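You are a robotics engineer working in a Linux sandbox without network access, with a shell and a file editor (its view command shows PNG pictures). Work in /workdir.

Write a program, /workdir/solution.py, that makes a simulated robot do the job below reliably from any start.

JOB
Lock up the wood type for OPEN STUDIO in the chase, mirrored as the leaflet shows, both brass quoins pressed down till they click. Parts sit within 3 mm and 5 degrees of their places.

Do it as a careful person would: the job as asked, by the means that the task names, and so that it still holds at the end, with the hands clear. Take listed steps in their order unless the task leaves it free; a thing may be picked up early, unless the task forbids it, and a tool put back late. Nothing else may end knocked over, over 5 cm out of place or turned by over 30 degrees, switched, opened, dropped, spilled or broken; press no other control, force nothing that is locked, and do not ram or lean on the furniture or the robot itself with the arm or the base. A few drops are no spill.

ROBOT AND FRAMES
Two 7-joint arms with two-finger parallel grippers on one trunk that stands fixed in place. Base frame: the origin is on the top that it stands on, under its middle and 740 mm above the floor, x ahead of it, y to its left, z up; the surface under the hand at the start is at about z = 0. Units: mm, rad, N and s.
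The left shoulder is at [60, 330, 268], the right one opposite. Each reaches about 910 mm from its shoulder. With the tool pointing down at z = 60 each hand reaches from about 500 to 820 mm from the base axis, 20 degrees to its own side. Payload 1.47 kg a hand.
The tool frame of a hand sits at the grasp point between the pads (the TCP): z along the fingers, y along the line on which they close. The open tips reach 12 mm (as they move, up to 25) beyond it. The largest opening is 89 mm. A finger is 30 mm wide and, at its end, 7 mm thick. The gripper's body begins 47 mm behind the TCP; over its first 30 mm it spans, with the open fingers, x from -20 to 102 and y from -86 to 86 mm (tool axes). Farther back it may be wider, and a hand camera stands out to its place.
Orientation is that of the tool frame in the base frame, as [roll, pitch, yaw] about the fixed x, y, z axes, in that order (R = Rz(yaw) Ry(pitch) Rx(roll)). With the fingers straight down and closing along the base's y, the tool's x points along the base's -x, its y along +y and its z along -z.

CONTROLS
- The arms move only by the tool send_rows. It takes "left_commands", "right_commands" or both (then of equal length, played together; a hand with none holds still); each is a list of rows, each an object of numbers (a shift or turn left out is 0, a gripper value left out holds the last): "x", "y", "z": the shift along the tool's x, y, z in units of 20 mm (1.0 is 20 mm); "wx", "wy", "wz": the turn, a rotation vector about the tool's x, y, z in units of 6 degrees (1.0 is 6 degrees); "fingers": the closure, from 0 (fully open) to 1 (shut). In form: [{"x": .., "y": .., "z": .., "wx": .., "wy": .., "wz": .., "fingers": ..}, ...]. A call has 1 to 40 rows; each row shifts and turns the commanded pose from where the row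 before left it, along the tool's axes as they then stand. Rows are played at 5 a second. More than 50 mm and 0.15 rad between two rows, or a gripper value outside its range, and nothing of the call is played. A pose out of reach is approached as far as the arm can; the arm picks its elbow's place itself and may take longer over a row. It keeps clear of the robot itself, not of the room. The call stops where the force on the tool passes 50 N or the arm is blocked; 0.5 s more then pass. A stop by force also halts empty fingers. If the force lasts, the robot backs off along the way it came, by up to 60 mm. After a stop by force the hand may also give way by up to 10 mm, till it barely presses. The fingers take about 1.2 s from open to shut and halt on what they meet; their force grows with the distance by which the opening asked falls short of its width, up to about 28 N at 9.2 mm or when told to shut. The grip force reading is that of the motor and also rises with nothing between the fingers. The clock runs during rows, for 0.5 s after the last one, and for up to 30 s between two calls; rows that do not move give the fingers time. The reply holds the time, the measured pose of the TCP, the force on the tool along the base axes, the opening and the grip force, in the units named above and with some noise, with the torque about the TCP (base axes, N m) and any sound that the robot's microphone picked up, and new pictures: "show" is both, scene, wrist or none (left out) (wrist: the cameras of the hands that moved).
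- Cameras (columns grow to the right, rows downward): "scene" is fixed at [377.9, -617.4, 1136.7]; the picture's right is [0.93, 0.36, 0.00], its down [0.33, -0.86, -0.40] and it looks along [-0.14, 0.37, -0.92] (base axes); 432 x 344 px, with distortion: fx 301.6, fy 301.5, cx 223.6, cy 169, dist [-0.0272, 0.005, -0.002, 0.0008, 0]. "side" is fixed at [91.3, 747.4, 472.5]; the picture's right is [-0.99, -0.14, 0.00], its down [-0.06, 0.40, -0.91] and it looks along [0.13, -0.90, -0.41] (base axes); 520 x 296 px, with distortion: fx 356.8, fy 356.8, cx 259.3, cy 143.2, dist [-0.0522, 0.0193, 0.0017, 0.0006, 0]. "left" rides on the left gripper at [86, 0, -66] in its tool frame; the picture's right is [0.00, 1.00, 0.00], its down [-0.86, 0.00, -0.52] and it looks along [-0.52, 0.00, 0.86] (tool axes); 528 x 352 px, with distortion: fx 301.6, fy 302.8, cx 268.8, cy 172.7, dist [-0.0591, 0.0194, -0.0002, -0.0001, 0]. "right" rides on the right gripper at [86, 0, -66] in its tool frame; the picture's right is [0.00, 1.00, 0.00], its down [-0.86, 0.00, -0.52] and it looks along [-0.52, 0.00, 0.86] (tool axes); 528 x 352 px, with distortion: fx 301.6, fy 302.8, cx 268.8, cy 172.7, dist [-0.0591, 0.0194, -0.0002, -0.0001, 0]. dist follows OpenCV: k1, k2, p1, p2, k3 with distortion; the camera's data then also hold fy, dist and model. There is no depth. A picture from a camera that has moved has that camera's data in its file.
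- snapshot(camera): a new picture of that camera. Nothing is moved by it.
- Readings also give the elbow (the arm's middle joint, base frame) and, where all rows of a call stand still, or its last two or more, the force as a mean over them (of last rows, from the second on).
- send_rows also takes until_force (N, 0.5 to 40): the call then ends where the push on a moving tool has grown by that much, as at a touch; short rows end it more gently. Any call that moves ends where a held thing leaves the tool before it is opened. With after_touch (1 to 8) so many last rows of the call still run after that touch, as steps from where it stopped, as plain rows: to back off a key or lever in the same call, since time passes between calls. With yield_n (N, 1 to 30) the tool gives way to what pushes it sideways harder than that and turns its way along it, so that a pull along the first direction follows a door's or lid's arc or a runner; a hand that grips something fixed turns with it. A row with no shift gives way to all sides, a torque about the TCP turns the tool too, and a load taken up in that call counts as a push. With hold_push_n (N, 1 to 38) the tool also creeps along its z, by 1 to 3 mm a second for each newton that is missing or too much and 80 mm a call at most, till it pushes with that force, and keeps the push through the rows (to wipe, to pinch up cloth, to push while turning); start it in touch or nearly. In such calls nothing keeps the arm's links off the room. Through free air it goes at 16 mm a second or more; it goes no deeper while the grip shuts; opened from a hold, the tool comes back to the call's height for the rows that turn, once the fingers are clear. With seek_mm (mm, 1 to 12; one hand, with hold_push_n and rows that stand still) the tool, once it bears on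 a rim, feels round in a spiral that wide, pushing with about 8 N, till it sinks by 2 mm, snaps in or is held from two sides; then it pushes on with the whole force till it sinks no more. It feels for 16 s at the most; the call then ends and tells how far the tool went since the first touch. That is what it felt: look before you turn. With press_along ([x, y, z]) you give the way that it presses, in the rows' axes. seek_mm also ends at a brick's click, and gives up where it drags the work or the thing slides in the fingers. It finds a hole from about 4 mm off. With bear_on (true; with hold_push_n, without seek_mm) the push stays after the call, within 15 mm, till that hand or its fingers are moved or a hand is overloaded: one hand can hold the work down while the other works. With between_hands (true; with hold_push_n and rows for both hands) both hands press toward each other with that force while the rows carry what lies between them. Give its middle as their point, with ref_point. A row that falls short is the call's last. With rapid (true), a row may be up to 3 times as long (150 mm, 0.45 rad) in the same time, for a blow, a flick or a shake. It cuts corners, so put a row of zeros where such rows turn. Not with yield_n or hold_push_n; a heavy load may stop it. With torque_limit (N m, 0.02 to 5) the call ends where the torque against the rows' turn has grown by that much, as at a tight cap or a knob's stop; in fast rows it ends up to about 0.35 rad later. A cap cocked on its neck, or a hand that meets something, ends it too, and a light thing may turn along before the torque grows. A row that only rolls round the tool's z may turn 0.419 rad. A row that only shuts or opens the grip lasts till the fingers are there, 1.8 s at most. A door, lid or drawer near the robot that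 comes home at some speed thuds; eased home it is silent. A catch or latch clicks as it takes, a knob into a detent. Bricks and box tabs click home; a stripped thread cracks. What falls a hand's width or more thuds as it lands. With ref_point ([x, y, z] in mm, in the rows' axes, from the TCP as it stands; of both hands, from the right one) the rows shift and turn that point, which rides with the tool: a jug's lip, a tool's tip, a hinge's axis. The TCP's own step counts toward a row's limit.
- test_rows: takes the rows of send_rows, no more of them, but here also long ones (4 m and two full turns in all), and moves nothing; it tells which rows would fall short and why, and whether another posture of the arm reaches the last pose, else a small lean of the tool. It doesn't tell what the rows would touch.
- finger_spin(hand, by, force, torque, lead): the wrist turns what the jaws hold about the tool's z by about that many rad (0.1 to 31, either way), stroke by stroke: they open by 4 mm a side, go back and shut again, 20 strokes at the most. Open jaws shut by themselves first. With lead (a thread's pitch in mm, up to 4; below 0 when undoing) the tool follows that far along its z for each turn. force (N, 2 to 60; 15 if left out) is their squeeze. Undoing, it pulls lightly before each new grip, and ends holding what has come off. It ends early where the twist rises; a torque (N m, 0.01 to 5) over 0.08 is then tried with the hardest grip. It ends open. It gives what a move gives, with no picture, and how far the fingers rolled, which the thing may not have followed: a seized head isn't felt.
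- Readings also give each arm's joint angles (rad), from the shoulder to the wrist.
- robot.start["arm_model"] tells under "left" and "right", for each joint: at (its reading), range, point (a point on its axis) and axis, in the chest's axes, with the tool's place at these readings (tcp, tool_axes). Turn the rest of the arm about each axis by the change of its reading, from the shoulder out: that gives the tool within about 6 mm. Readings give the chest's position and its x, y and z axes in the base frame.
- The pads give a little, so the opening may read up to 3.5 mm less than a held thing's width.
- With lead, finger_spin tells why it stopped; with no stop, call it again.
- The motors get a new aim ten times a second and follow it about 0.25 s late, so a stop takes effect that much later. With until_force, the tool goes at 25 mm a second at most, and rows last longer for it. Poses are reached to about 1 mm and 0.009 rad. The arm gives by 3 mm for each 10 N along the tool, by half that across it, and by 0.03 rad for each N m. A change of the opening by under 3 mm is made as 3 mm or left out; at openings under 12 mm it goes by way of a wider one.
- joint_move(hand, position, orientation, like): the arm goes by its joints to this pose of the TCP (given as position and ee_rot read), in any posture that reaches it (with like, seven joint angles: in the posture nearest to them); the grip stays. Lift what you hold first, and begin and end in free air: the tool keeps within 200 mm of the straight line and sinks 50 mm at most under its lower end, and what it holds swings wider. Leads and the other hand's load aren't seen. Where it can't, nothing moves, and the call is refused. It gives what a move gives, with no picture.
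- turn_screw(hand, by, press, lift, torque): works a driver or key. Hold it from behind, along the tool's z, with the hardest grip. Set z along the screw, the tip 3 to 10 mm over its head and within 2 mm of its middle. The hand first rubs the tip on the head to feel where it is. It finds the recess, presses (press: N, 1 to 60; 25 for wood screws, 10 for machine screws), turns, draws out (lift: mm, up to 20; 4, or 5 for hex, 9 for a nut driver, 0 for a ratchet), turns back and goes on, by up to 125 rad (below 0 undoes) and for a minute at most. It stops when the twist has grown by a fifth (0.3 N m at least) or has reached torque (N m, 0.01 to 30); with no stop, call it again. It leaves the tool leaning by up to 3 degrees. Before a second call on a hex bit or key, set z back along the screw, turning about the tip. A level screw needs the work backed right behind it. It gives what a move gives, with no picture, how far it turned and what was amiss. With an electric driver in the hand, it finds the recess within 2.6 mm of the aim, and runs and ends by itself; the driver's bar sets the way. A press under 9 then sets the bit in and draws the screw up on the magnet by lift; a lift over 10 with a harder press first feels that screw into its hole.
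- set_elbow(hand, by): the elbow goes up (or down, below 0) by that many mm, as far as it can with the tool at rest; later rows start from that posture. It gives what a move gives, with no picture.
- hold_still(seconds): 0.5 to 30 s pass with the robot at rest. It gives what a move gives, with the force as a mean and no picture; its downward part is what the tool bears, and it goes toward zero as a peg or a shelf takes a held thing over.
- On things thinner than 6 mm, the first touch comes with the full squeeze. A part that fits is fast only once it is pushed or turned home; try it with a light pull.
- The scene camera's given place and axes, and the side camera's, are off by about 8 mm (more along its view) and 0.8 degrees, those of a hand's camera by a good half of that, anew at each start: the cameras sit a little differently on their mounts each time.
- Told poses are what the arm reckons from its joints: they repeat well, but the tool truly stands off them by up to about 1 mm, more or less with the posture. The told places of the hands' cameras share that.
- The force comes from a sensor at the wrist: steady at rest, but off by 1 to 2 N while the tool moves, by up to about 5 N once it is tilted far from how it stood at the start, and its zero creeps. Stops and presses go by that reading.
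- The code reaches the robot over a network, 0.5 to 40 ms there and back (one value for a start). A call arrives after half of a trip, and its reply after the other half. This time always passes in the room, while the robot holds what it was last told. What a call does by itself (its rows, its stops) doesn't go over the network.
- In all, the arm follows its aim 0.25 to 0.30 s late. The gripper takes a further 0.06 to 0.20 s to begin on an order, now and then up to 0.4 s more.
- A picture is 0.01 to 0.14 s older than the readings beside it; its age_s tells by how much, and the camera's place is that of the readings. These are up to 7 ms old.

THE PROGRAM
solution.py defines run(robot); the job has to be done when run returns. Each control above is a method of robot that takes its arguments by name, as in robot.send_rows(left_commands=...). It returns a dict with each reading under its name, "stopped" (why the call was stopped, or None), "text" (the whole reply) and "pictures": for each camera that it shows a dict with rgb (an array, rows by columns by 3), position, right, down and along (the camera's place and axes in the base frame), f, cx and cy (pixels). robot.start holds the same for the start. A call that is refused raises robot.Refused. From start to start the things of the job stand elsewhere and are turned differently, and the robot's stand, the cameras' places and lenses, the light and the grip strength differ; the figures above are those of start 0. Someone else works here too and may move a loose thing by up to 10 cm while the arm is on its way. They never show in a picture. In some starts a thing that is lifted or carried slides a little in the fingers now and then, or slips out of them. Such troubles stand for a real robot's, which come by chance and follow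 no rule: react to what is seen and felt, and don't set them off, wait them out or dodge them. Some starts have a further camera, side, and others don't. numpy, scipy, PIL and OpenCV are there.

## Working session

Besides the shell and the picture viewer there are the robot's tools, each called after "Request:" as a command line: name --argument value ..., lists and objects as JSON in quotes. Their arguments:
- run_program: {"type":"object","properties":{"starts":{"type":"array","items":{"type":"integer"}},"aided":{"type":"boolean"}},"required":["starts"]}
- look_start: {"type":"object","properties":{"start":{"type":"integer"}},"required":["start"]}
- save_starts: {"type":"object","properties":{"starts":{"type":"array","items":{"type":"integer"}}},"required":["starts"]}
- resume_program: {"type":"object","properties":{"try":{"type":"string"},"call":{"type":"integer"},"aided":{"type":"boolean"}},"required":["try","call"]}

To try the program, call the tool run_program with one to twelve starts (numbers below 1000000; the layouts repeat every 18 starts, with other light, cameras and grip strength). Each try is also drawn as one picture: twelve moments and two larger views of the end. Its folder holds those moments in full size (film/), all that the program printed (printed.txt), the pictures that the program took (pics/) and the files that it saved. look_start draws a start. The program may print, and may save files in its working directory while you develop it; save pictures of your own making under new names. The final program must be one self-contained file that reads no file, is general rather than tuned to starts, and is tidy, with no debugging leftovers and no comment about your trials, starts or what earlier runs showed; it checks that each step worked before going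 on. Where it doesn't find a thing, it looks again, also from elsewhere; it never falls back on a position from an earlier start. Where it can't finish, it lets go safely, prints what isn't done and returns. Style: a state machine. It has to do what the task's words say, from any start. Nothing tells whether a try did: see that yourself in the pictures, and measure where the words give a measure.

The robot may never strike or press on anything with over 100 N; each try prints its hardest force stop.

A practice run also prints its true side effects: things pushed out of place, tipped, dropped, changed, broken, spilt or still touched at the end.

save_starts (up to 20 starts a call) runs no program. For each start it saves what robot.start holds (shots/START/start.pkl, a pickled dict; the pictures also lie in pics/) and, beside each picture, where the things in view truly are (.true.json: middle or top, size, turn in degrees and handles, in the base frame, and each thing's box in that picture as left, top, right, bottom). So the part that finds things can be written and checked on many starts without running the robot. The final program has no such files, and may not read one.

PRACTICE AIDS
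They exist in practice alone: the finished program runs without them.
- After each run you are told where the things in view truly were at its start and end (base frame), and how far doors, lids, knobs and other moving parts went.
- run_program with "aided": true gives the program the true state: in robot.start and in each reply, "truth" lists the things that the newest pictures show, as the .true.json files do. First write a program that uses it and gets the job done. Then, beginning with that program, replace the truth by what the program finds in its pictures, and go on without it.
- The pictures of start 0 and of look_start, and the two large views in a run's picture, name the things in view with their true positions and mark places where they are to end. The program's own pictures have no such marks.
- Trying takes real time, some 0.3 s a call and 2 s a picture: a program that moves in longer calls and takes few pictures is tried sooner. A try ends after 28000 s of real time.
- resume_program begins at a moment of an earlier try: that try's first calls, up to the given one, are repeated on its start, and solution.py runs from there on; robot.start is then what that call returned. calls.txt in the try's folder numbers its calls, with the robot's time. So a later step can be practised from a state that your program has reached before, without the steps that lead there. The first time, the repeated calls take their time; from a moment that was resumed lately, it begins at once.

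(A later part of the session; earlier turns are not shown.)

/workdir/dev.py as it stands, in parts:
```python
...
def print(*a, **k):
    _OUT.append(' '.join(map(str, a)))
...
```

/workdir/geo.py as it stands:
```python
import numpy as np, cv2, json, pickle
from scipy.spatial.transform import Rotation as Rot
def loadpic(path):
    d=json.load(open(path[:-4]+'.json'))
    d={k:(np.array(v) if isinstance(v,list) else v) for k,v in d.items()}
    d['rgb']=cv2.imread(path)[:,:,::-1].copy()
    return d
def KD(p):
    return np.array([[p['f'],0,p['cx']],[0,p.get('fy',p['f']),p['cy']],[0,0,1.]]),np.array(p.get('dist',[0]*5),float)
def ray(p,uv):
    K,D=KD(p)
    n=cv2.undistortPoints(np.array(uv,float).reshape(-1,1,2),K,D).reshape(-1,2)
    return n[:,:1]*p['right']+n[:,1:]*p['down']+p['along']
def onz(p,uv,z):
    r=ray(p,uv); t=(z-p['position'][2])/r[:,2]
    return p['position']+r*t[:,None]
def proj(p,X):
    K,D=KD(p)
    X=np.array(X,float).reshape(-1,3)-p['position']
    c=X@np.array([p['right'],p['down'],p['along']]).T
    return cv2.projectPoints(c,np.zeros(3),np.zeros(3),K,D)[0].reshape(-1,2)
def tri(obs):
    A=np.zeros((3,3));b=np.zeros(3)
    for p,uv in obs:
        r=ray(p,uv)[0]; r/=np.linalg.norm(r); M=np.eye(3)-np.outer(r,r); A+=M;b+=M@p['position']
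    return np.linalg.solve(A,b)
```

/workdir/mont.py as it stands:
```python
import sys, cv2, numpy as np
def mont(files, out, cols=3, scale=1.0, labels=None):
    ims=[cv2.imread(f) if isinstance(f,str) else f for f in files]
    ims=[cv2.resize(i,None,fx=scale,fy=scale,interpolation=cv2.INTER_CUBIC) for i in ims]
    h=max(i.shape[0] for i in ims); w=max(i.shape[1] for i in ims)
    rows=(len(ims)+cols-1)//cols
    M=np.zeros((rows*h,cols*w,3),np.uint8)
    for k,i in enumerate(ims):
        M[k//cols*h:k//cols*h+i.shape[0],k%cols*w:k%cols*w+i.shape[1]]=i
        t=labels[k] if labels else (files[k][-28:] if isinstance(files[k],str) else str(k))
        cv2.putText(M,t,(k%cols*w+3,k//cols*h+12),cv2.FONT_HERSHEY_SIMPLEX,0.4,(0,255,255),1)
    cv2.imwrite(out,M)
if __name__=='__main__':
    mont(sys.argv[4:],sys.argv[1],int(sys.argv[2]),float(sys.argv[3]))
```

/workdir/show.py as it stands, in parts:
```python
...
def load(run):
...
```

```bash
cd /workdir && wc runs/029_start38/out.txt && cut -c1-220 runs/029_start38/out.txt | tail -n 150
```

```text
  412  5042 30949 runs/029_start38/out.txt
    #566 send_rows left t=1050.2 at [287.3, 129.4, 50.9] F [-0.9, 2.3, 0.1] w 50.0 stopped in row 12 (left hand): TOUCH  
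#568 t=1053 PUSH_HOME O [left]
    #574 send_rows left t=1062.4 at [275.0, 127.7, 59.7] F [-2.0, 0.8, 0.6] w 0.0 stopped in row 18 (left hand): TOUCH  
  forme D(-0.0,-1.0,1.4|0.88) I(0.0,0.0,2.0|0.84) O(-0.9,0.0,0.3|0.83) off [-0.4  0.1  0. ]
#576 t=1066 PUSH_HOME T [left]
PUSH_HOME: no room for a finger behind the T
#578 t=1081 RECOVER T [left]
#580 t=1084 PUSH_HOME O [left]
    #583 joint_move left t=1099.1 at [211.6, 700.8, 197.3] F [-0.5, 0.7, -0.1] w 88.8   [-66. -11.  -2. 134.  -1.  57.  34.]
    #588 send_rows right t=1110.9 at [322.2, 56.1, 46.0] F [-2.1, -0.5, 0.3] w 88.8 stopped in row 14 (right hand): TOUCH  
  forme star(0.0,0.0,0.1|0.78) O(0.0,0.0,0.0|0.78) P(0.0,0.0,1.3|0.77) E(0.0,0.0,0.1|0.81) N(0.0,0.0,1.7|0.85) star(0.0,0.0,1.8|0.87) reglet(0.0,0.0,0.1|0.81) S(0.0,-0.3,0.8|0.86) T(-0.0,-0.5,0.1|0.83) U(-0.0,-0.1,0.1|0.
  cpu 7.9
#591 t=1116 APPROACH long bar [right]
  long bar at [ 466.4 -102.8    9. ] up [-0. -0.  1.] score 0.81 right w18.00000000000001 o34.000000000000014 lean 0 rest False q [-20.  17.  53. 120. -17.  52.  -4.] -> PICK
#593 t=1119 PICK long bar [right]
#597 t=1126 SET_IN long bar [right]
  in hand long bar moved [-1.3  0.7  1.1] turned [-0.  -1.2 -1.5] score 0.59 w 18.0
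#602 t=1134 PUSH_HOME long bar [right]
    #607 send_rows right t=1141.2 at [258.3, 102.1, 55.1] F [0.1, -1.0, 1.0] w 88.8 stopped in row 5 (right hand): TOUCH  
    #608 send_rows right t=1143.5 at [258.2, 102.7, 53.8] F [0.3, -0.9, 2.1] w 89.2 stopped in row 9 (right hand): TOUCH  
    #609 send_rows right t=1145.9 at [259.0, 103.0, 53.8] F [-0.1, -0.3, 2.6] w 89.2 stopped in row 9 (right hand): TOUCH  
PUSH_HOME: the finger met something behind the long bar
#612 t=1151 RECOVER long bar [right]
#614 t=1154 PUSH_HOME long bar [right]
    #620 send_rows right t=1160.6 at [257.8, 109.3, 59.9] F [0.6, -1.1, 0.8] w 88.8 stopped in row 6 (right hand): TOUCH  
    #621 send_rows right t=1163.1 at [257.5, 112.0, 56.9] F [0.3, -1.7, 1.2] w 88.8 stopped in row 10 (right hand): TOUCH  
    #622 send_rows right t=1165.6 at [257.7, 113.7, 54.7] F [0.1, -1.5, 1.0] w 89.2 stopped in row 10 (right hand): TOUCH  
    #623 send_rows right t=1168.0 at [257.5, 115.2, 53.3] F [-0.4, -1.1, 2.0] w 88.8 stopped in row 9 (right hand): TOUCH  
    #624 send_rows right t=1169.8 at [257.6, 117.4, 52.0] F [-0.3, -2.3, 1.7] w 88.5 stopped in row 7 (right hand): TOUCH  
    #625 send_rows right t=1171.7 at [257.7, 115.6, 54.1] F [0.3, -1.7, 0.9] w 89.2 stopped in row 7 (right hand): TOUCH  
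    #627 set_elbow right t=1174.4 at [257.4, 115.7, 84.2] F [-0.1, -0.4, -0.8] w 88.5   [  47.   28.   25.  105.  -19.   68. -100.]
PUSH_HOME: the finger met something behind the long bar
#629 t=1178 RECOVER long bar [right]
#631 t=1180 PUSH_HOME long bar [right]
    #638 send_rows right t=1192.2 at [263.9, 102.8, 50.5] F [0.1, 0.7, -0.6] w 88.8 stopped in row 15 (right hand): TOUCH  
  forme I(-0.3,0.0,0.1|0.75) O(-0.8,0.0,1.6|0.84) long bar(0.0,-6.2,3.5|0.81) off [ 1.2 -1.6  0. ]
#641 t=1197 PUSH_HOME long bar [right]
  forme I(0.0,0.0,0.2|0.79) O(0.0,-0.1,1.0|0.79) long bar(0.0,0.0,0.2|0.70) off [ 0.6 -1.7  0. ]
#648 t=1212 APPROACH short bar [right]
    #651 joint_move right t=1219.7 at [207.0, -699.5, 201.5] F [-0.6, -0.3, 0.5] w 88.8   [-67. -12.  -1. 134.  -1.  58. -30.]
  short bar at [474.4 343.4   9. ] up [-0. -0.  1.] score 0.76 left w18.0 o34.0 lean 0 rest False q [ 37.  -3. -35. 137.  -3.  46. -82.] -> PICK
#653 t=1223 PICK short bar [left]
#657 t=1230 SET_IN short bar [left]
SET_IN: the left hand stopped on its way: INJECTED short bar
#660 t=1233 RECOVER short bar [left]
#663 t=1236 RUMMAGE short bar [left]
  found short bar[385.6 255.4   9. ] up[0.0, -0.0, 1.0]:0.86
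#669 t=1242 PUSH_HOME P [left]
    #676 send_rows right t=1256.6 at [304.3, 64.5, 52.6] F [-1.6, -0.1, 0.8] w 88.8 stopped in row 9 (right hand): TOUCH  
  forme star(0.0,0.0,0.2|0.80) O(0.0,0.0,0.1|0.84) P(0.0,0.0,0.3|0.81) E(0.0,0.0,0.1|0.82) N(-0.1,0.0,0.1|0.77) star(0.0,0.0,1.6|0.82) reglet(0.0,0.0,0.1|0.81) S(0.0,-0.1,0.9|0.87) T(0.0,-0.1,0.0|0.88) U(0.0,-0.1,0.0|0.8
#678 t=1260 APPROACH short bar [right]
  short bar at [386.4 257.7   9. ] up [-0.  0.  1.] score 0.82 right w18.0 o29.0 lean 0 rest False q [-100.  -48.  150.   68.   23.   70. -122.] -> PICK
#680 t=1264 PICK short bar [right]
#684 t=1271 SET_IN short bar [right]
  in hand short bar moved [-0.   0.2  1.1] turned [-0.   0.6 -1.4] score 0.74 w 18.0
#689 t=1278 PUSH_HOME short bar [right]
    #694 send_rows right t=1285.2 at [314.1, 158.0, 59.7] F [0.2, -0.6, 1.5] w 88.5 stopped in row 4 (right hand): TOUCH  
    #695 send_rows right t=1287.2 at [313.1, 158.1, 59.0] F [0.2, -0.8, 2.1] w 88.8 stopped in row 7 (right hand): TOUCH  
    #697 set_elbow right t=1289.7 at [313.6, 157.6, 79.0] F [-0.2, -0.1, 0.5] w 88.5   [-88. -26. 152. 114.   2.  37. -26.]
PUSH_HOME: the finger met something behind the short bar
#699 t=1294 RECOVER short bar [right]
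#701 t=1297 PUSH_HOME short bar [right]
    #707 send_rows right t=1304.7 at [314.6, 157.6, 59.9] F [0.1, -0.6, 1.5] w 88.5 stopped in row 4 (right hand): TOUCH  
    #708 send_rows right t=1306.7 at [313.7, 158.0, 58.7] F [-0.4, -0.2, 2.4] w 88.8 stopped in row 7 (right hand): TOUCH  
    #710 set_elbow right t=1309.2 at [313.6, 157.3, 79.8] F [-0.6, -0.5, 0.2] w 88.5   [-92. -25. 156. 115.  -1.  37. -24.]
PUSH_HOME: the finger met something behind the short bar
#712 t=1313 RECOVER short bar [right]
#714 t=1316 PUSH_HOME short bar [right]
    #720 send_rows right t=1324.0 at [314.4, 157.0, 59.9] F [0.0, -0.4, 1.7] w 88.5 stopped in row 4 (right hand): TOUCH  
    #721 send_rows right t=1326.1 at [313.4, 157.3, 59.1] F [0.1, 0.2, 1.7] w 88.5 stopped in row 8 (right hand): TOUCH  
PUSH_HOME: the finger met something behind the short bar
#721 t=1326 RECOVER short bar [right]
#724 t=1329 RUMMAGE short bar [right]
  rummaged in 10 s
  found short bar[329.  150.3  33.4] up[0.3, -0.01, 0.95]:0.75
  cpu 12.8
#732 t=1343 APPROACH short bar [right]
APPROACH: no way to take the short bar
#732 t=1343 RECOVER short bar [right]
#734 t=1360 RUMMAGE short bar [right]
    #737 set_elbow right t=1362.0 at [327.2, 153.3, 169.6] F [0.0, -0.7, 0.2] w 88.5   [-98. -20. 156. 103.   9.  59.  75.]
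  rummaged in 10 s
  found short bar[329.4 152.8  28.4] up[-0.01, 0.01, 1.0]:0.78
  cpu 12.7
#743 t=1373 PUSH_HOME long bar [right]
PUSH_HOME: no room for a finger behind the long bar
#745 t=1391 RECOVER long bar [right]
#747 t=1394 PUSH_HOME long bar [right]
PUSH_HOME: no room for a finger behind the long bar
#747 t=1394 RECOVER long bar [right]
#749 t=1400 RUMMAGE long bar [right]
  rummaged in 13 s
  found long bar[272.4  64.8  28.6] up[-0.03, 0.0, -1.0]:0.81
  cpu 15.6
#757 t=1413 PUSH_HOME long bar [right]
PUSH_HOME: no room for a finger behind the long bar
#759 t=1434 RECOVER long bar [right]
#761 t=1437 PUSH_HOME long bar [right]
    #768 send_rows right t=1444.6 at [304.2, 68.0, 52.5] F [-2.1, -0.5, 0.7] w 88.8 stopped in row 13 (right hand): TOUCH  
  forme I(-1.0,0.0,0.4|0.79) O(-1.4,0.0,1.4|0.78) long bar(-3.2,-0.0,0.0|0.65) off [ 0.4 -0.   0. ]
#770 t=1448 PUSH_HOME long bar [right]
PUSH_HOME: no room for a finger behind the long bar
#770 t=1448 RECOVER long bar [right]
#772 t=1454 RUMMAGE long bar [right]
  rummaged in 13 s
  found long bar[272.9  65.2  28.3] up[0.03, -0.0, 1.0]:0.81
  cpu 15.4
#780 t=1468 PUSH_HOME O [right]
PUSH_HOME: no room for a finger behind the O
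#782 t=1491 RECOVER O [right]
#784 t=1493 PUSH_HOME long bar [right]
    #787 set_elbow right t=1499.1 at [305.6, 117.1, 151.8] F [-1.0, -1.0, 0.4] w 88.5   [ 20.  17.  44. 114. -14.  54. -28.]
PUSH_HOME: no room for a finger behind the long bar
#789 t=1503 RECOVER long bar [right]
#791 t=1505 PUSH_HOME I [right]
PUSH_HOME: no room for a finger behind the I
#795 t=1515 RECOVER I [right]
#797 t=1517 PUSH_HOME long bar [right]
    #804 send_rows right t=1524.4 at [304.2, 65.7, 52.1] F [-2.2, -0.4, 1.5] w 88.8 stopped in row 11 (right hand): TOUCH  
  forme I(-0.8,-0.0,0.1|0.78) O(-1.1,-0.0,0.2|0.79) long bar(-3.2,-0.0,1.9|0.73) off [ 0.7 -0.2  0. ]
#806 t=1528 PUSH_HOME long bar [right]
PUSH_HOME: no room for a finger behind the long bar
#806 t=1528 RECOVER long bar [right]
#808 t=1534 RUMMAGE long bar [right]
  rummaged in 12 s
  found long bar[274.5  65.6  30. ] up[-0.19, -0.0, 0.98]:0.83
  cpu 13.9
#816 t=1548 PUSH_HOME O [right]
PUSH_HOME: no room for a finger behind the O
#818 t=1569 RECOVER O [right]
#820 t=1571 PUSH_HOME long bar [right]
PUSH_HOME: no room for a finger behind the long bar
#824 t=1581 RECOVER long bar [right]
#826 t=1584 PUSH_HOME long bar [right]
    #833 send_rows right t=1593.7 at [301.6, 68.6, 58.1] F [-2.1, -0.8, 0.5] w 88.8 stopped in row 12 (right hand): TOUCH  
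  forme I(-1.2,0.0,0.1|0.78) O(-1.5,0.0,0.4|0.80) long bar(-3.2,-0.0,0.0|0.57) off [0.7 0.3 0. ]
#835 t=1597 PUSH_HOME long bar [right]
PUSH_HOME: no room for a finger behind the long bar
#837 t=1606 RECOVER long bar [right]
#839 t=1609 PUSH_HOME I [right]
PUSH_HOME: no room for a finger behind the I
#843 t=1619 RECOVER I [right]
#845 t=1621 PUSH_HOME long bar [right]
PUSH_HOME: no room for a finger behind the long bar
#849 t=1630 GIVE_UP long bar [right]
#849 t=1630 FINISH long bar [right]
not done: the long bar is 4.8 mm and 0 degrees off
not done: the short bar is not in the chase
not done: the long quoin is not in the chase
not done: the short quoin is not in the chase
```

```bash
cd /workdir && cut -c1-260 runs/029_start38/out.txt | sed -n 150,264p
```

```text
#316 t=563 SET_IN reglet [right]
SET_IN: the right hand stopped on its way: INJECTED reglet
#319 t=567 RECOVER reglet [right]
#322 t=569 RUMMAGE reglet [right]
  rummaged in 14 s
  found reglet[361.   96.6  51.9] up[0.01, -0.01, 1.0]:0.84
  cpu 17.1
#330 t=580 APPROACH reglet [right]
    #331 set_elbow right t=596.6 at [337.1, 76.7, 170.4] F [-0.6, -0.2, 0.0] w 88.8   [  3.  13.  55. 117. -13.  56. -54.]
  reglet at [360.6  96.   51.9] up [ 0. -0.  1.] score 0.88 right w12.000000000000009 o28.000000000000007 lean 1 rest False q [ 12.  18.  47. 110. -14.  59. -16.] -> PICK
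#333 t=599 PICK reglet [right]
#337 t=605 SET_IN reglet [right]
  in hand reglet moved [ 0.1 -0.2  1.3] turned [-0.2 -0.1 -1.5] score 0.87 w 12.0
    #342 send_rows right t=615.0 at [315.9, 61.4, 54.3] F [-0.5, 0.8, 0.1] w 12.0 stopped in row 20 (right hand): TOUCH  
#344 t=617 PUSH_HOME reglet [right]
    #350 send_rows right t=627.2 at [369.6, 63.8, 49.9] F [-2.5, 0.1, 0.5] w 88.8 stopped in row 19 (right hand): TOUCH  
  forme N(-0.5,-0.0,0.1|0.76) star(0.0,0.0,0.0|0.73) reglet(0.0,0.0,0.1|0.81) off [0.6 1.7 0. ]
#353 t=632 APPROACH S [right]
    #356 joint_move right t=641.2 at [210.7, -702.5, 198.3] F [-0.1, -0.2, 0.3] w 88.5   [-69. -11.   1. 133.  -0.  58. -10.]
  S at [ 126.5 -129.4   11.5] up [-0.  0.  1.] score 0.90 left w50.0 o66.0 lean 0 rest False q [  26.  -19. -105.  127.  -24.   51.   31.] -> PICK
#358 t=646 PICK S [left]
#362 t=654 SET_IN S [left]
  in hand S moved [ 0.3  0.1 -0.2] turned [ 0.  -1.4  0.2] score 0.77 w 50.0
    #367 send_rows left t=663.9 at [289.7, 4.8, 52.0] F [-1.0, 1.2, 0.6] w 50.0 stopped in row 8 (left hand): TOUCH  
    #368 send_rows left t=665.4 at [289.4, 4.8, 51.7] F [-0.7, 1.3, 0.3] w 50.0 stopped in row 5 (left hand): TOUCH  
#370 t=668 PUSH_HOME S [left]
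    #376 send_rows left t=677.0 at [322.9, 2.0, 52.3] F [-2.1, -0.1, 0.6] w 88.8 stopped in row 15 (left hand): TOUCH  
    #377 send_rows left t=678.5 at [323.0, 1.9, 52.1] F [-2.5, 0.2, 0.7] w 88.8 stopped in row 5 (left hand): TOUCH  
  forme star(0.0,0.0,0.0|0.73) reglet(0.0,0.0,0.1|0.81) S(-1.8,-2.3,1.6|0.84) off [-0.4  0.1  0. ]
#379 t=682 PUSH_HOME S [left]
    #384 send_rows left t=689.8 at [322.8, 2.2, 47.6] F [-2.4, 0.1, 0.4] w 88.8 stopped in row 11 (left hand): TOUCH  
  forme star(0.0,0.0,0.0|0.73) reglet(0.0,0.0,0.1|0.81) S(-2.0,-2.3,1.6|0.84) off [-0.4  0.1  0. ]
#387 t=694 PUSH_HOME S [left]
    #392 send_rows left t=701.8 at [322.9, 2.1, 47.1] F [-2.3, -0.1, 0.6] w 88.8 stopped in row 11 (left hand): TOUCH  
  forme star(0.0,0.0,0.0|0.73) reglet(0.0,0.0,0.1|0.81) S(-1.9,-2.0,1.6|0.83) off [-0.4  0.1  0. ]
#395 t=706 PUSH_HOME S [left]
    #400 send_rows left t=714.0 at [322.9, 1.7, 47.6] F [-2.7, 0.2, 0.4] w 88.8 stopped in row 12 (left hand): TOUCH  
  forme star(0.0,0.0,0.0|0.73) reglet(0.0,0.0,0.1|0.81) S(-2.3,-2.2,2.2|0.84) off [-0.4  0.1  0. ]
#403 t=718 PUSH_HOME S [left]
    #408 send_rows left t=726.2 at [322.9, 2.6, 48.3] F [-2.5, -0.1, 0.6] w 88.8 stopped in row 12 (left hand): TOUCH  
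  forme star(0.0,0.0,0.0|0.73) reglet(0.0,0.0,0.1|0.81) S(-2.4,-2.0,2.1|0.83) off [-0.4  0.1  0. ]
#411 t=731 PUSH_HOME S [left]
    #414 joint_move left t=740.7 at [210.0, 699.5, 199.1] F [-1.0, 0.0, 0.4] w 88.8   [-69. -12.   1. 135.   0.  57.  -2.]
    #419 send_rows right t=750.5 at [306.3, -29.6, 45.1] F [-0.2, 0.9, -1.2] w 88.8 stopped in row 12 (right hand): TOUCH  
  forme star(0.0,0.0,0.0|0.73) reglet(0.0,0.0,0.1|0.81) S(0.0,-0.4,0.2|0.87) off [ 3.  -0.3  0. ]
#422 t=755 APPROACH T [right]
    #423 set_elbow right t=757.0 at [305.8, -3.7, 146.0] F [-1.0, -0.5, -0.4] w 88.5   [-47.  -8. 102. 128.   1.  60.  52.]
    #426 joint_move right t=765.6 at [205.5, -701.2, 199.8] F [-0.5, -0.4, 0.1] w 88.5   [-65. -12.  -4. 134.  -1.  58.  38.]
  T at [314.3 518.9  11.5] up [0. 0. 1.] score 0.93 left w50.0 o66.0 lean 0 rest False q [ 58. -22. -21. 155. -11.  47. -54.] -> PICK
#428 t=768 PICK T [left]
#432 t=777 SET_IN T [left]
  in hand T moved [-0.5  0.1  0.3] turned [-0.   0.6  0.2] score 0.79 w 50.0
    #437 send_rows left t=787.4 at [295.2, 31.8, 53.0] F [-1.2, 1.5, 0.3] w 50.0 stopped in row 12 (left hand): TOUCH  
#439 t=790 PUSH_HOME T [left]
    #441 set_elbow left t=793.1 at [295.4, 34.5, 80.2] F [-1.1, 0.3, 0.5] w 56.0   [-24. -10.  77. 147.  17.  36. 131.]
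    #445 send_rows left t=797.0 at [261.0, 28.0, 59.6] F [-1.5, 0.6, 2.1] w 0.0 stopped in row 4 (left hand): TOUCH  
    #446 send_rows left t=800.3 at [275.0, 28.6, 59.8] F [-2.7, 0.4, 0.9] w 0.0 stopped in row 14 (left hand): TOUCH  
  forme reglet(0.0,0.0,0.1|0.81) S(-0.3,-2.8,2.3|0.88) T(-1.2,-1.8,1.2|0.84) off [-0.4  0.1  0. ]
#448 t=804 PUSH_HOME S [left]
    #453 send_rows left t=812.7 at [275.0, -6.5, 61.2] F [-2.8, 0.5, 0.6] w 0.0 stopped in row 10 (left hand): TOUCH  
  forme star(0.0,0.0,0.0|0.73) reglet(0.0,0.0,0.1|0.81) S(-0.6,-2.0,2.0|0.82) T(-1.2,-1.4,1.0|0.85) off [-0.4  0.1  0. ]
#455 t=816 SEARCH U [left]
  loose long quoin(333,301):0.85 long bar(461,-108):0.89 short quoin(351,-192):0.90 D(155,145):0.80 O(37,214):0.79 short bar(475,343):0.85 I(239,-200):0.83 U(433,-215):0.88 leads [[363, 159]]
#457 t=819 APPROACH U [left]
  U at [ 433.6 -213.7   11.5] up [0. 0. 1.] score 0.88 left w50.0 o66.0 lean 0 rest False q [-23.  59. -60.  66.  50.  79. -79.] -> PICK
#459 t=823 PICK U [left]
#463 t=831 SET_IN U [left]
    #464 set_elbow left t=832.9 at [438.4, -213.7, 89.4] F [-1.3, 0.3, 0.0] w 50.0   [ 43.  48.  18.  72. -15.  63.  64.]
  in hand U moved [-0.  -0.2 -0.1] turned [-0.3  0.1 -0.1] score 0.74 w 50.0
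    #469 send_rows left t=843.7 at [288.3, 57.5, 51.3] F [-1.4, 1.5, -0.4] w 50.0 stopped in row 12 (left hand): TOUCH  
#471 t=846 PUSH_HOME U [left]
    #477 send_rows left t=855.4 at [275.0, 55.8, 60.6] F [-2.5, 0.7, 0.5] w 0.0 stopped in row 16 (left hand): TOUCH  
  forme S(-0.5,-2.7,1.4|0.87) T(-0.7,-2.3,1.0|0.88) U(-0.9,-1.1,0.4|0.85) off [-0.4  0.1  0. ]
#479 t=859 PUSH_HOME T [left]
    #483 send_rows left t=872.9 at [271.5, 28.4, 59.8] F [-1.0, 0.5, 0.5] w 0.0 stopped in row 4 (left hand): TOUCH  
    #484 send_rows left t=875.7 at [274.9, 28.7, 59.9] F [-2.4, 0.5, 0.7] w 0.0 stopped in row 11 (left hand): TOUCH  
  forme reglet(0.0,0.0,0.1|0.81) S(-0.6,-2.4,1.8|0.87) T(-0.8,-1.5,0.8|0.84) U(-1.2,-0.7,0.6|0.85) off [-0.4  0.1  0. ]
  cpu 9.3
#486 t=879 APPROACH D [left]
    #489 joint_move left t=887.4 at [211.1, 698.9, 199.8] F [-1.1, 0.4, 0.1] w 88.8   [-68. -12.  -0. 134.   0.  57. 120.]
  D at [160.9 147.   11.5] up [-0. -0.  1.] score 0.86 right w50.0 o57.0 lean 0 rest False q [ 19.  19.  63. 122. -23.  51.  28.] -> PICK
#491 t=894 PICK D [right]
#495 t=901 SET_IN D [right]
  in hand D moved [ 1.1 -0.3 -0.4] turned [ 0.4  0.6 -0.9] score 0.75 w 50.0
    #500 send_rows right t=914.8 at [293.6, 89.1, 55.8] F [-0.8, 0.9, 0.1] w 50.0 stopped in row 13 (right hand): TOUCH  
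#502 t=917 PUSH_HOME D [right]
    #508 send_rows right t=923.7 at [262.6, 87.6, 59.6] F [-0.6, -0.2, 0.2] w 0.0 stopped in row 3 (right hand): TOUCH  
    #509 send_rows right t=928.4 at [274.6, 88.5, 59.9] F [-2.4, 0.2, 0.9] w 0.0 stopped in row 21 (right hand): TOUCH  
  forme T(-0.5,-0.1,0.3|0.85) U(-0.6,-0.3,0.9|0.84) D(-1.8,-0.1,1.0|0.87) off [0.4 0.2 0. ]
#511 t=932 PUSH_HOME D [right]
    #516 send_rows right t=942.0 at [306.0, 58.7, 50.7] F [-0.5, 1.1, -1.3] w 88.8 stopped in row 14 (right hand): TOUCH  
  forme T(0.0,-0.5,0.1|0.86) U(0.0,-0.8,0.3|0.85) D(0.0,-0.3,0.4|0.82) off [ 1.4 -0.3  0. ]
#519 t=947 APPROACH I [right]
  I at [ 241.3 -200.3   11.5] up [0. 0. 1.] score 0.85 right w50.0 o66.0 lean 0 rest False q [ 15. -48.  23. 170.  21.  57. 113.] -> PICK
#521 t=951 PICK I [right]
#525 t=959 SET_IN I [right]
  in hand I moved [ 0.  -0.3 -0.8] turned [-0.1  1.   0. ] score 0.82 w 50.0
    #530 send_rows right t=968.2 at [287.1, 115.3, 51.8] F [-0.8, 1.3, 0.2] w 50.0 stopped in row 13 (right hand): TOUCH  
#532 t=970 PUSH_HOME I [right]
    #538 send_rows right t=985.4 at [319.8, 116.7, 58.8] F [-2.4, 0.0, 0.3] w 88.8 stopped in row 18 (right hand): TOUCH  
  forme U(-0.0,-1.1,0.6|0.85) D(-0.0,-0.8,0.0|0.87) I(-0.7,-0.0,1.3|0.77) off [-0.2  1.   0. ]
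#540 t=989 APPROACH O [right]
    #543 joint_move right t=1001.2 at [209.7, -699.5, 201.3] F [-0.6, 0.0, 0.2] w 88.8   [-70. -12.   2. 134.   1.  58.   8.]
  O at [ 39.6 213.6  11.5] up [-0.  0.  1.] score 0.92 left w30.0 o46.0 lean 22 rest True q [-57. -53. -33. 167. -25.  85.  11.] -> PICK
#545 t=1009 PICK O [left]
#549 t=1017 SET_ASIDE O [left]
  in hand O moved [-0.1 -0.  -0.4] turned [ 0.1 -0.4  0.5] score 0.75 w 30.0
    #553 send_rows left t=1025.5 at [304.4, -146.8, 32.2] F [-0.9, 0.7, 0.9] w 30.0 stopped in row 13 (left hand): TOUCH  
#555 t=1028 APPROACH O [left]
  O at [ 289.7 -130.4   11.5] up [-0. -0.  1.] score 0.89 left w50.0 o66.0 lean 0 rest False q [ -50.   15.  -13.  115.    4.   50. -106.] -> PICK
#557 t=1032 PICK O [left]
#561 t=1040 SET_IN O [left]
  in hand O moved [-0.  -0.  -0.5] turned [-0.2 -0.4  0.2] score 0.75 w 50.0
    #566 send_rows left t=1050.2 at [287.3, 129.4, 50.9] F [-0.9, 2.3, 0.1] w 50.0 stopped in row 12 (left hand): TOUCH  
#568 t=1053 PUSH_HOME O [left]
```

```bash
cd /workdir && cat t46.py off.py | head -80; python3 -c "
import pickle;print(sorted(pickle.load(open('runs/029_start38/snaps.pkl','rb'))))"; ls runs/029_start38 | head -30; diff <(sed -n '/def rake/,/return cheapest/p' src_023/g_plans.py) <(sed -n '/def rake/,/return cheapest/p' src/g_plans.py)
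```

```text
from off import *
import time
def show(g): return g and (g.hand.name, round(g.width), 'aside' if g.rest is not None else 'direct', round(g.opening))
for run,n,name in (('25:48','n936','long quoin'),('25:49','n172','P'),('25:51','n708','short bar')):
    j,e,v=job_at(run,n); k=KN[name]; b=j.bench; p=next(p for p in b.loose if p.kind is k); slot=next(s for s in b.slots if s.kind is k and not s.part)
    t=time.time(); g=j.planner.grasp(slot,p); print(run,name,show(g),f'{time.time()-t:.0f}s', 'push', b.within_a_push(slot,p), b.error(slot,p))
    if not g:
        t=time.time(); h=j.planner.hindrance(p); print('   hindrance',h and (h[0].kind.name,show(h[2])),f'{time.time()-t:.0f}s')
j,e,v=job_at('25:51','n708'); b=j.bench
for i in (13,14):
    s=b.slots[i]
    if not s.part: b.fill(s,next(p for p in b.loose if p.kind is s.kind))
    t=time.time(); r=j.planner.rake(s.part,b.outward(s.toward),-b.error(s)[0]@s.toward); print(s.kind.name,b.error(s),r and (r[0].name,r[1],r[2][:3,3]),f'{time.time()-t:.0f}s')
"""offline: rebuild a Job from a log entry"""
from show import *
import lib
np.set_printoptions(precision=1, suppress=True, linewidth=200)
class Fake:
    def __init__(s, n): s.start = pickle.load(open(f'shots/{n % 18}/start.pkl', 'rb'))
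    class Refused(Exception): pass
def job_at(run, i):
    d, log, pics = load(run)
    if isinstance(i, str): i = next(k for k, e in enumerate(log) if e['n'] >= int(i[1:]))
    e = log[i]; j = Job(Fake(int(d.split('start')[1]))); b = j.bench
    b.chase, b.leaflet = e['chase'], e['leaflet']; b.seen[:] = e['seen'] if len(e.get('seen', ())) == len(b.seen) else True
    b.loose = [Part(KN[n], p, s, g) for n, p, s, g in e['loose']]
    b.fallen = {KN[n] for n in e['fallen']}
    for s, x in zip(b.slots, e['slots']): s.part = x and Part(s.kind, *x)
    for h in j.hands:
        if h.name == e['hand']:
            h.told = h.aim = e['tool']; h.width = e['width']; j.hand = h
            h.load = e['load'] and Part(KN[e['load'][0]], e.get('measured', e['load'][1]))
        else:
            h.told = h.aim = shift(*(h.shoulder * (1, 1, 0) + 400 * direction(68 * h.side) + 200 * Z)) @ pointing(68 * h.side + 180); h.parked = True
        h.joints = solve_arm(h.shoulder, h.told)[0][0]
    j.calibrated = True
    return j, e, view_of(e, pics[i])
[25, 28, 37, 41, 43, 66, 74, 82, 90, 98, 119, 127, 134, 141, 147, 161, 173, 177, 189, 210, 217, 222, 244, 266, 291, 298, 322, 330, 353, 379, 387, 395, 403, 411, 422, 448, 455, 457, 479, 486, 511, 519, 540, 555, 576, 580, 591, 614, 631, 641, 648, 663, 669, 678, 701, 714, 724, 732, 734, 743, 747, 749, 757, 761, 770, 772, 780, 784, 791, 797, 806, 808, 816, 820, 826, 835, 839, 845]
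calls.txt
film
film.png
log.pkl
out.txt
pics
printed.txt
rum.pkl
snaps.pkl
solution.py
trace.pkl
12c12
<         highest = min(top - bottom - 3.4, steady if travel > -0.8 * back else np.inf)
---
>         risk = 60 if travel > -0.8 * back else 2
17c17
<                 bottom + np.arange(3.5, highest)):
---
>                 np.arange(bottom + 3.5, top - 3.4)):
22,23c22,23
<             costs.append((height - bottom) / 12 + 2 * (height - bottom > steady) + abs(offset) / 10 + 3 * (roll == 0) +
<                          max(0, 5 - (top - height)))
---
>             costs.append((height - bottom) / 12 + risk * (height - bottom > steady) + max(0, 5 - (top - height)) +
>                          abs(offset) / 10 + 3 * (roll == 0))
35c35
<         return cheapest(costs, options, judge, 1200)
---
>         return cheapest(costs, options, judge, 1500)
```

```bash
cd /workdir && cat show.py | head -70; python3 show.py 29:38 n379 n403 n422 n448 n511 n576 | tail -5; grep -n "calib\|off \[" runs/029_start38/out.txt | head -30 | cut -c1-250
```

```text
"""show.py run idx... : overlays; idx = index in log (negative ok) or '#n' call number"""
import sys, glob, pickle, json, numpy as np, cv2
from lib import *
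from geo import loadpic
from mont import mont
def load(run):
    r, _, st = str(run).partition(':')
    d = glob.glob(f'runs/{int(r):03d}_start{st or "*"}')[0]
    log = pickle.load(open(d + '/log.pkl', 'rb'))
    pics = sorted((f for f in glob.glob(d + '/pics/*.png') if not f.split('/')[-1].startswith('000') and ('left' in f.split('/')[-1] or 'right' in f.split('/')[-1])), key=lambda f: int(f.split('/')[-1].split('_')[0]))
    meta = [json.load(open(f[:-4] + '.json')) for f in pics]; out, k = [], 0
    for e in log:
        cam = e['tool'] @ CAMERA
        ok = [j for j in range(k, len(pics)) if e['hand'] in pics[j].split('/')[-1] and np.linalg.norm(cam[:3, 3] - meta[j]['position']) < 6 and cam[:3, 2] @ meta[j]['along'] > 0.999]
        k = ok[0] + 1 if ok else k; out.append(pics[ok[0]] if ok else pics[min(k, len(pics) - 1)])
    return d, log, out
KN = {k.name: k for k in KINDS}
def picture(f):
    j = json.load(open(f[:-4] + '.json')); j['rgb'] = cv2.imread(f)[..., ::-1].copy(); return j
def view_of(e, f):
    return View(picture(f), e['pose'])
def draw(img, v, kind, pose, col, s):
    e, o = v.visible_edges(kind.edges.placed(pose).only(kind.unhidden(pose, v.eye)))
    for p in v.project(e.point): cv2.circle(img, tuple(np.int32((p + .5) * s - .5)), 1, col, -1)
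def overlay(e, f, after=None, s=2, plain=False):
    v = view_of(e, f); img = cv2.resize(picture(f)['rgb'], None, fx=s, fy=s, interpolation=cv2.INTER_CUBIC)
    if plain: return img
    a = after or e
    for n, p, sc, g in a['loose']: draw(img, v, KN[n], p, (0, 255, 0), s)
    for sl, x in zip(forme(), a['slots']):
        if x: draw(img, v, sl.kind, x[0], (0, 255, 255), s)
    if a['load']: draw(img, v, KN[a['load'][0]], e['tool'] @ a['load'][1], (255, 0, 255), s)
    return img
if __name__ == '__main__':
    d, log, pics = load(sys.argv[1]); args = sys.argv[2:]; plain = 'plain' in args; args = [a for a in args if a != 'plain']
    if not args:
        print(len(log), len(pics)); print(' '.join(f"{i}:#{e['n']}" for i, e in enumerate(log))); sys.exit()
    ims, labels = [], []
    for a in args:
        i = next(k for k, e in enumerate(log) if e['n'] >= int(a[1:])) if a[0] == 'n' else int(a)
        f = log[i].get('file') or pics[i]
        ims.append(np.ascontiguousarray(overlay(log[i], f, log[i].get('after'), plain=plain)[..., ::-1])); labels.append(f"{i} #{log[i]['n']} {f.split('/')[-1]}")
    mont(ims, 'v/show.png', 2 if len(ims) > 1 else 1, 1 if len(ims) < 3 else 0.75, labels)
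34:  forme star(0.0,-2.2,1.6|0.85) off [-0.4  0.1  0. ]
37:  forme star(-0.0,-2.1,1.7|0.85) off [-0.4  0.1  0. ]
41:  forme star(0.0,-2.0,1.5|0.85) off [-0.4  0.1  0. ]
44:  forme star(-0.1,-2.3,1.9|0.84) off [-0.4  0.1  0. ]
47:  forme star(-0.0,-2.0,2.0|0.84) off [-0.4  0.1  0. ]
58:  forme star(0.0,-2.7,0.6|0.87) O(-0.0,-1.8,0.9|0.80) off [-0.4  0.1  0. ]
62:  forme star(-0.0,-2.3,1.8|0.75) O(-0.0,-1.5,1.5|0.83) off [-0.4  0.1  0. ]
66:  forme star(-0.0,-2.5,1.7|0.88) O(-0.0,-1.6,1.9|0.81) off [-0.4  0.1  0. ]
69:  forme star(0.0,-2.2,1.6|0.75) O(-0.0,-1.4,1.7|0.83) off [-0.4  0.1  0. ]
104:  forme star(-0.0,-2.5,1.1|0.79) O(-0.0,-2.0,0.3|0.85) P(-0.0,-0.8,0.7|0.85) off [-0.4  0.1  0. ]
107:  forme star(-0.0,-2.4,0.6|0.82) O(0.0,-1.8,0.5|0.82) P(-0.3,-0.7,0.5|0.81) off [-0.4  0.1  0. ]
119:  forme O(-0.0,-0.7,0.3|0.85) P(0.0,-0.3,0.2|0.85) E(-0.3,-0.0,1.1|0.83) off [0.5 2.1 0. ]
128:  forme P(-0.0,-0.4,0.8|0.84) E(0.0,-0.1,0.4|0.88) N(-0.3,0.0,0.1|0.78) off [-0.6  1.8  0. ]
139:  forme E(-0.0,-1.0,1.3|0.88) N(-0.0,-0.3,0.2|0.86) star(0.0,0.0,1.1|0.84) off [-0.4  0.1  0. ]
143:  forme star(0.0,-2.8,2.2|0.78) O(0.0,-1.7,2.0|0.86) P(-0.0,-0.8,1.0|0.83) E(0.0,-0.4,1.1|0.88) N(0.0,0.0,0.6|0.84) star(0.0,0.0,0.9|0.89) off [-0.4  0.1  0. ]
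166:  forme N(-0.5,-0.0,0.1|0.76) star(0.0,0.0,0.0|0.73) reglet(0.0,0.0,0.1|0.81) off [0.6 1.7 0. ]
178:  forme star(0.0,0.0,0.0|0.73) reglet(0.0,0.0,0.1|0.81) S(-1.8,-2.3,1.6|0.84) off [-0.4  0.1  0. ]
181:  forme star(0.0,0.0,0.0|0.73) reglet(0.0,0.0,0.1|0.81) S(-2.0,-2.3,1.6|0.84) off [-0.4  0.1  0. ]
184:  forme star(0.0,0.0,0.0|0.73) reglet(0.0,0.0,0.1|0.81) S(-1.9,-2.0,1.6|0.83) off [-0.4  0.1  0. ]
187:  forme star(0.0,0.0,0.0|0.73) reglet(0.0,0.0,0.1|0.81) S(-2.3,-2.2,2.2|0.84) off [-0.4  0.1  0. ]
190:  forme star(0.0,0.0,0.0|0.73) reglet(0.0,0.0,0.1|0.81) S(-2.4,-2.0,2.1|0.83) off [-0.4  0.1  0. ]
194:  forme star(0.0,0.0,0.0|0.73) reglet(0.0,0.0,0.1|0.81) S(0.0,-0.4,0.2|0.87) off [ 3.  -0.3  0. ]
207:  forme reglet(0.0,0.0,0.1|0.81) S(-0.3,-2.8,2.3|0.88) T(-1.2,-1.8,1.2|0.84) off [-0.4  0.1  0. ]
210:  forme star(0.0,0.0,0.0|0.73) reglet(0.0,0.0,0.1|0.81) S(-0.6,-2.0,2.0|0.82) T(-1.2,-1.4,1.0|0.85) off [-0.4  0.1  0. ]
222:  forme S(-0.5,-2.7,1.4|0.87) T(-0.7,-2.3,1.0|0.88) U(-0.9,-1.1,0.4|0.85) off [-0.4  0.1  0. ]
226:  forme reglet(0.0,0.0,0.1|0.81) S(-0.6,-2.4,1.8|0.87) T(-0.8,-1.5,0.8|0.84) U(-1.2,-0.7,0.6|0.85) off [-0.4  0.1  0. ]
238:  forme T(-0.5,-0.1,0.3|0.85) U(-0.6,-0.3,0.9|0.84) D(-1.8,-0.1,1.0|0.87) off [0.4 0.2 0. ]
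241:  forme T(0.0,-0.5,0.1|0.86) U(0.0,-0.8,0.3|0.85) D(0.0,-0.3,0.4|0.82) off [ 1.4 -0.3  0. ]
250:  forme U(-0.0,-1.1,0.6|0.85) D(-0.0,-0.8,0.0|0.87) I(-0.7,-0.0,1.3|0.77) off [-0.2  1.   0. ]
266:  forme D(-0.0,-1.0,1.4|0.88) I(0.0,0.0,2.0|0.84) O(-0.9,0.0,0.3|0.83) off [-0.4  0.1  0. ]
```

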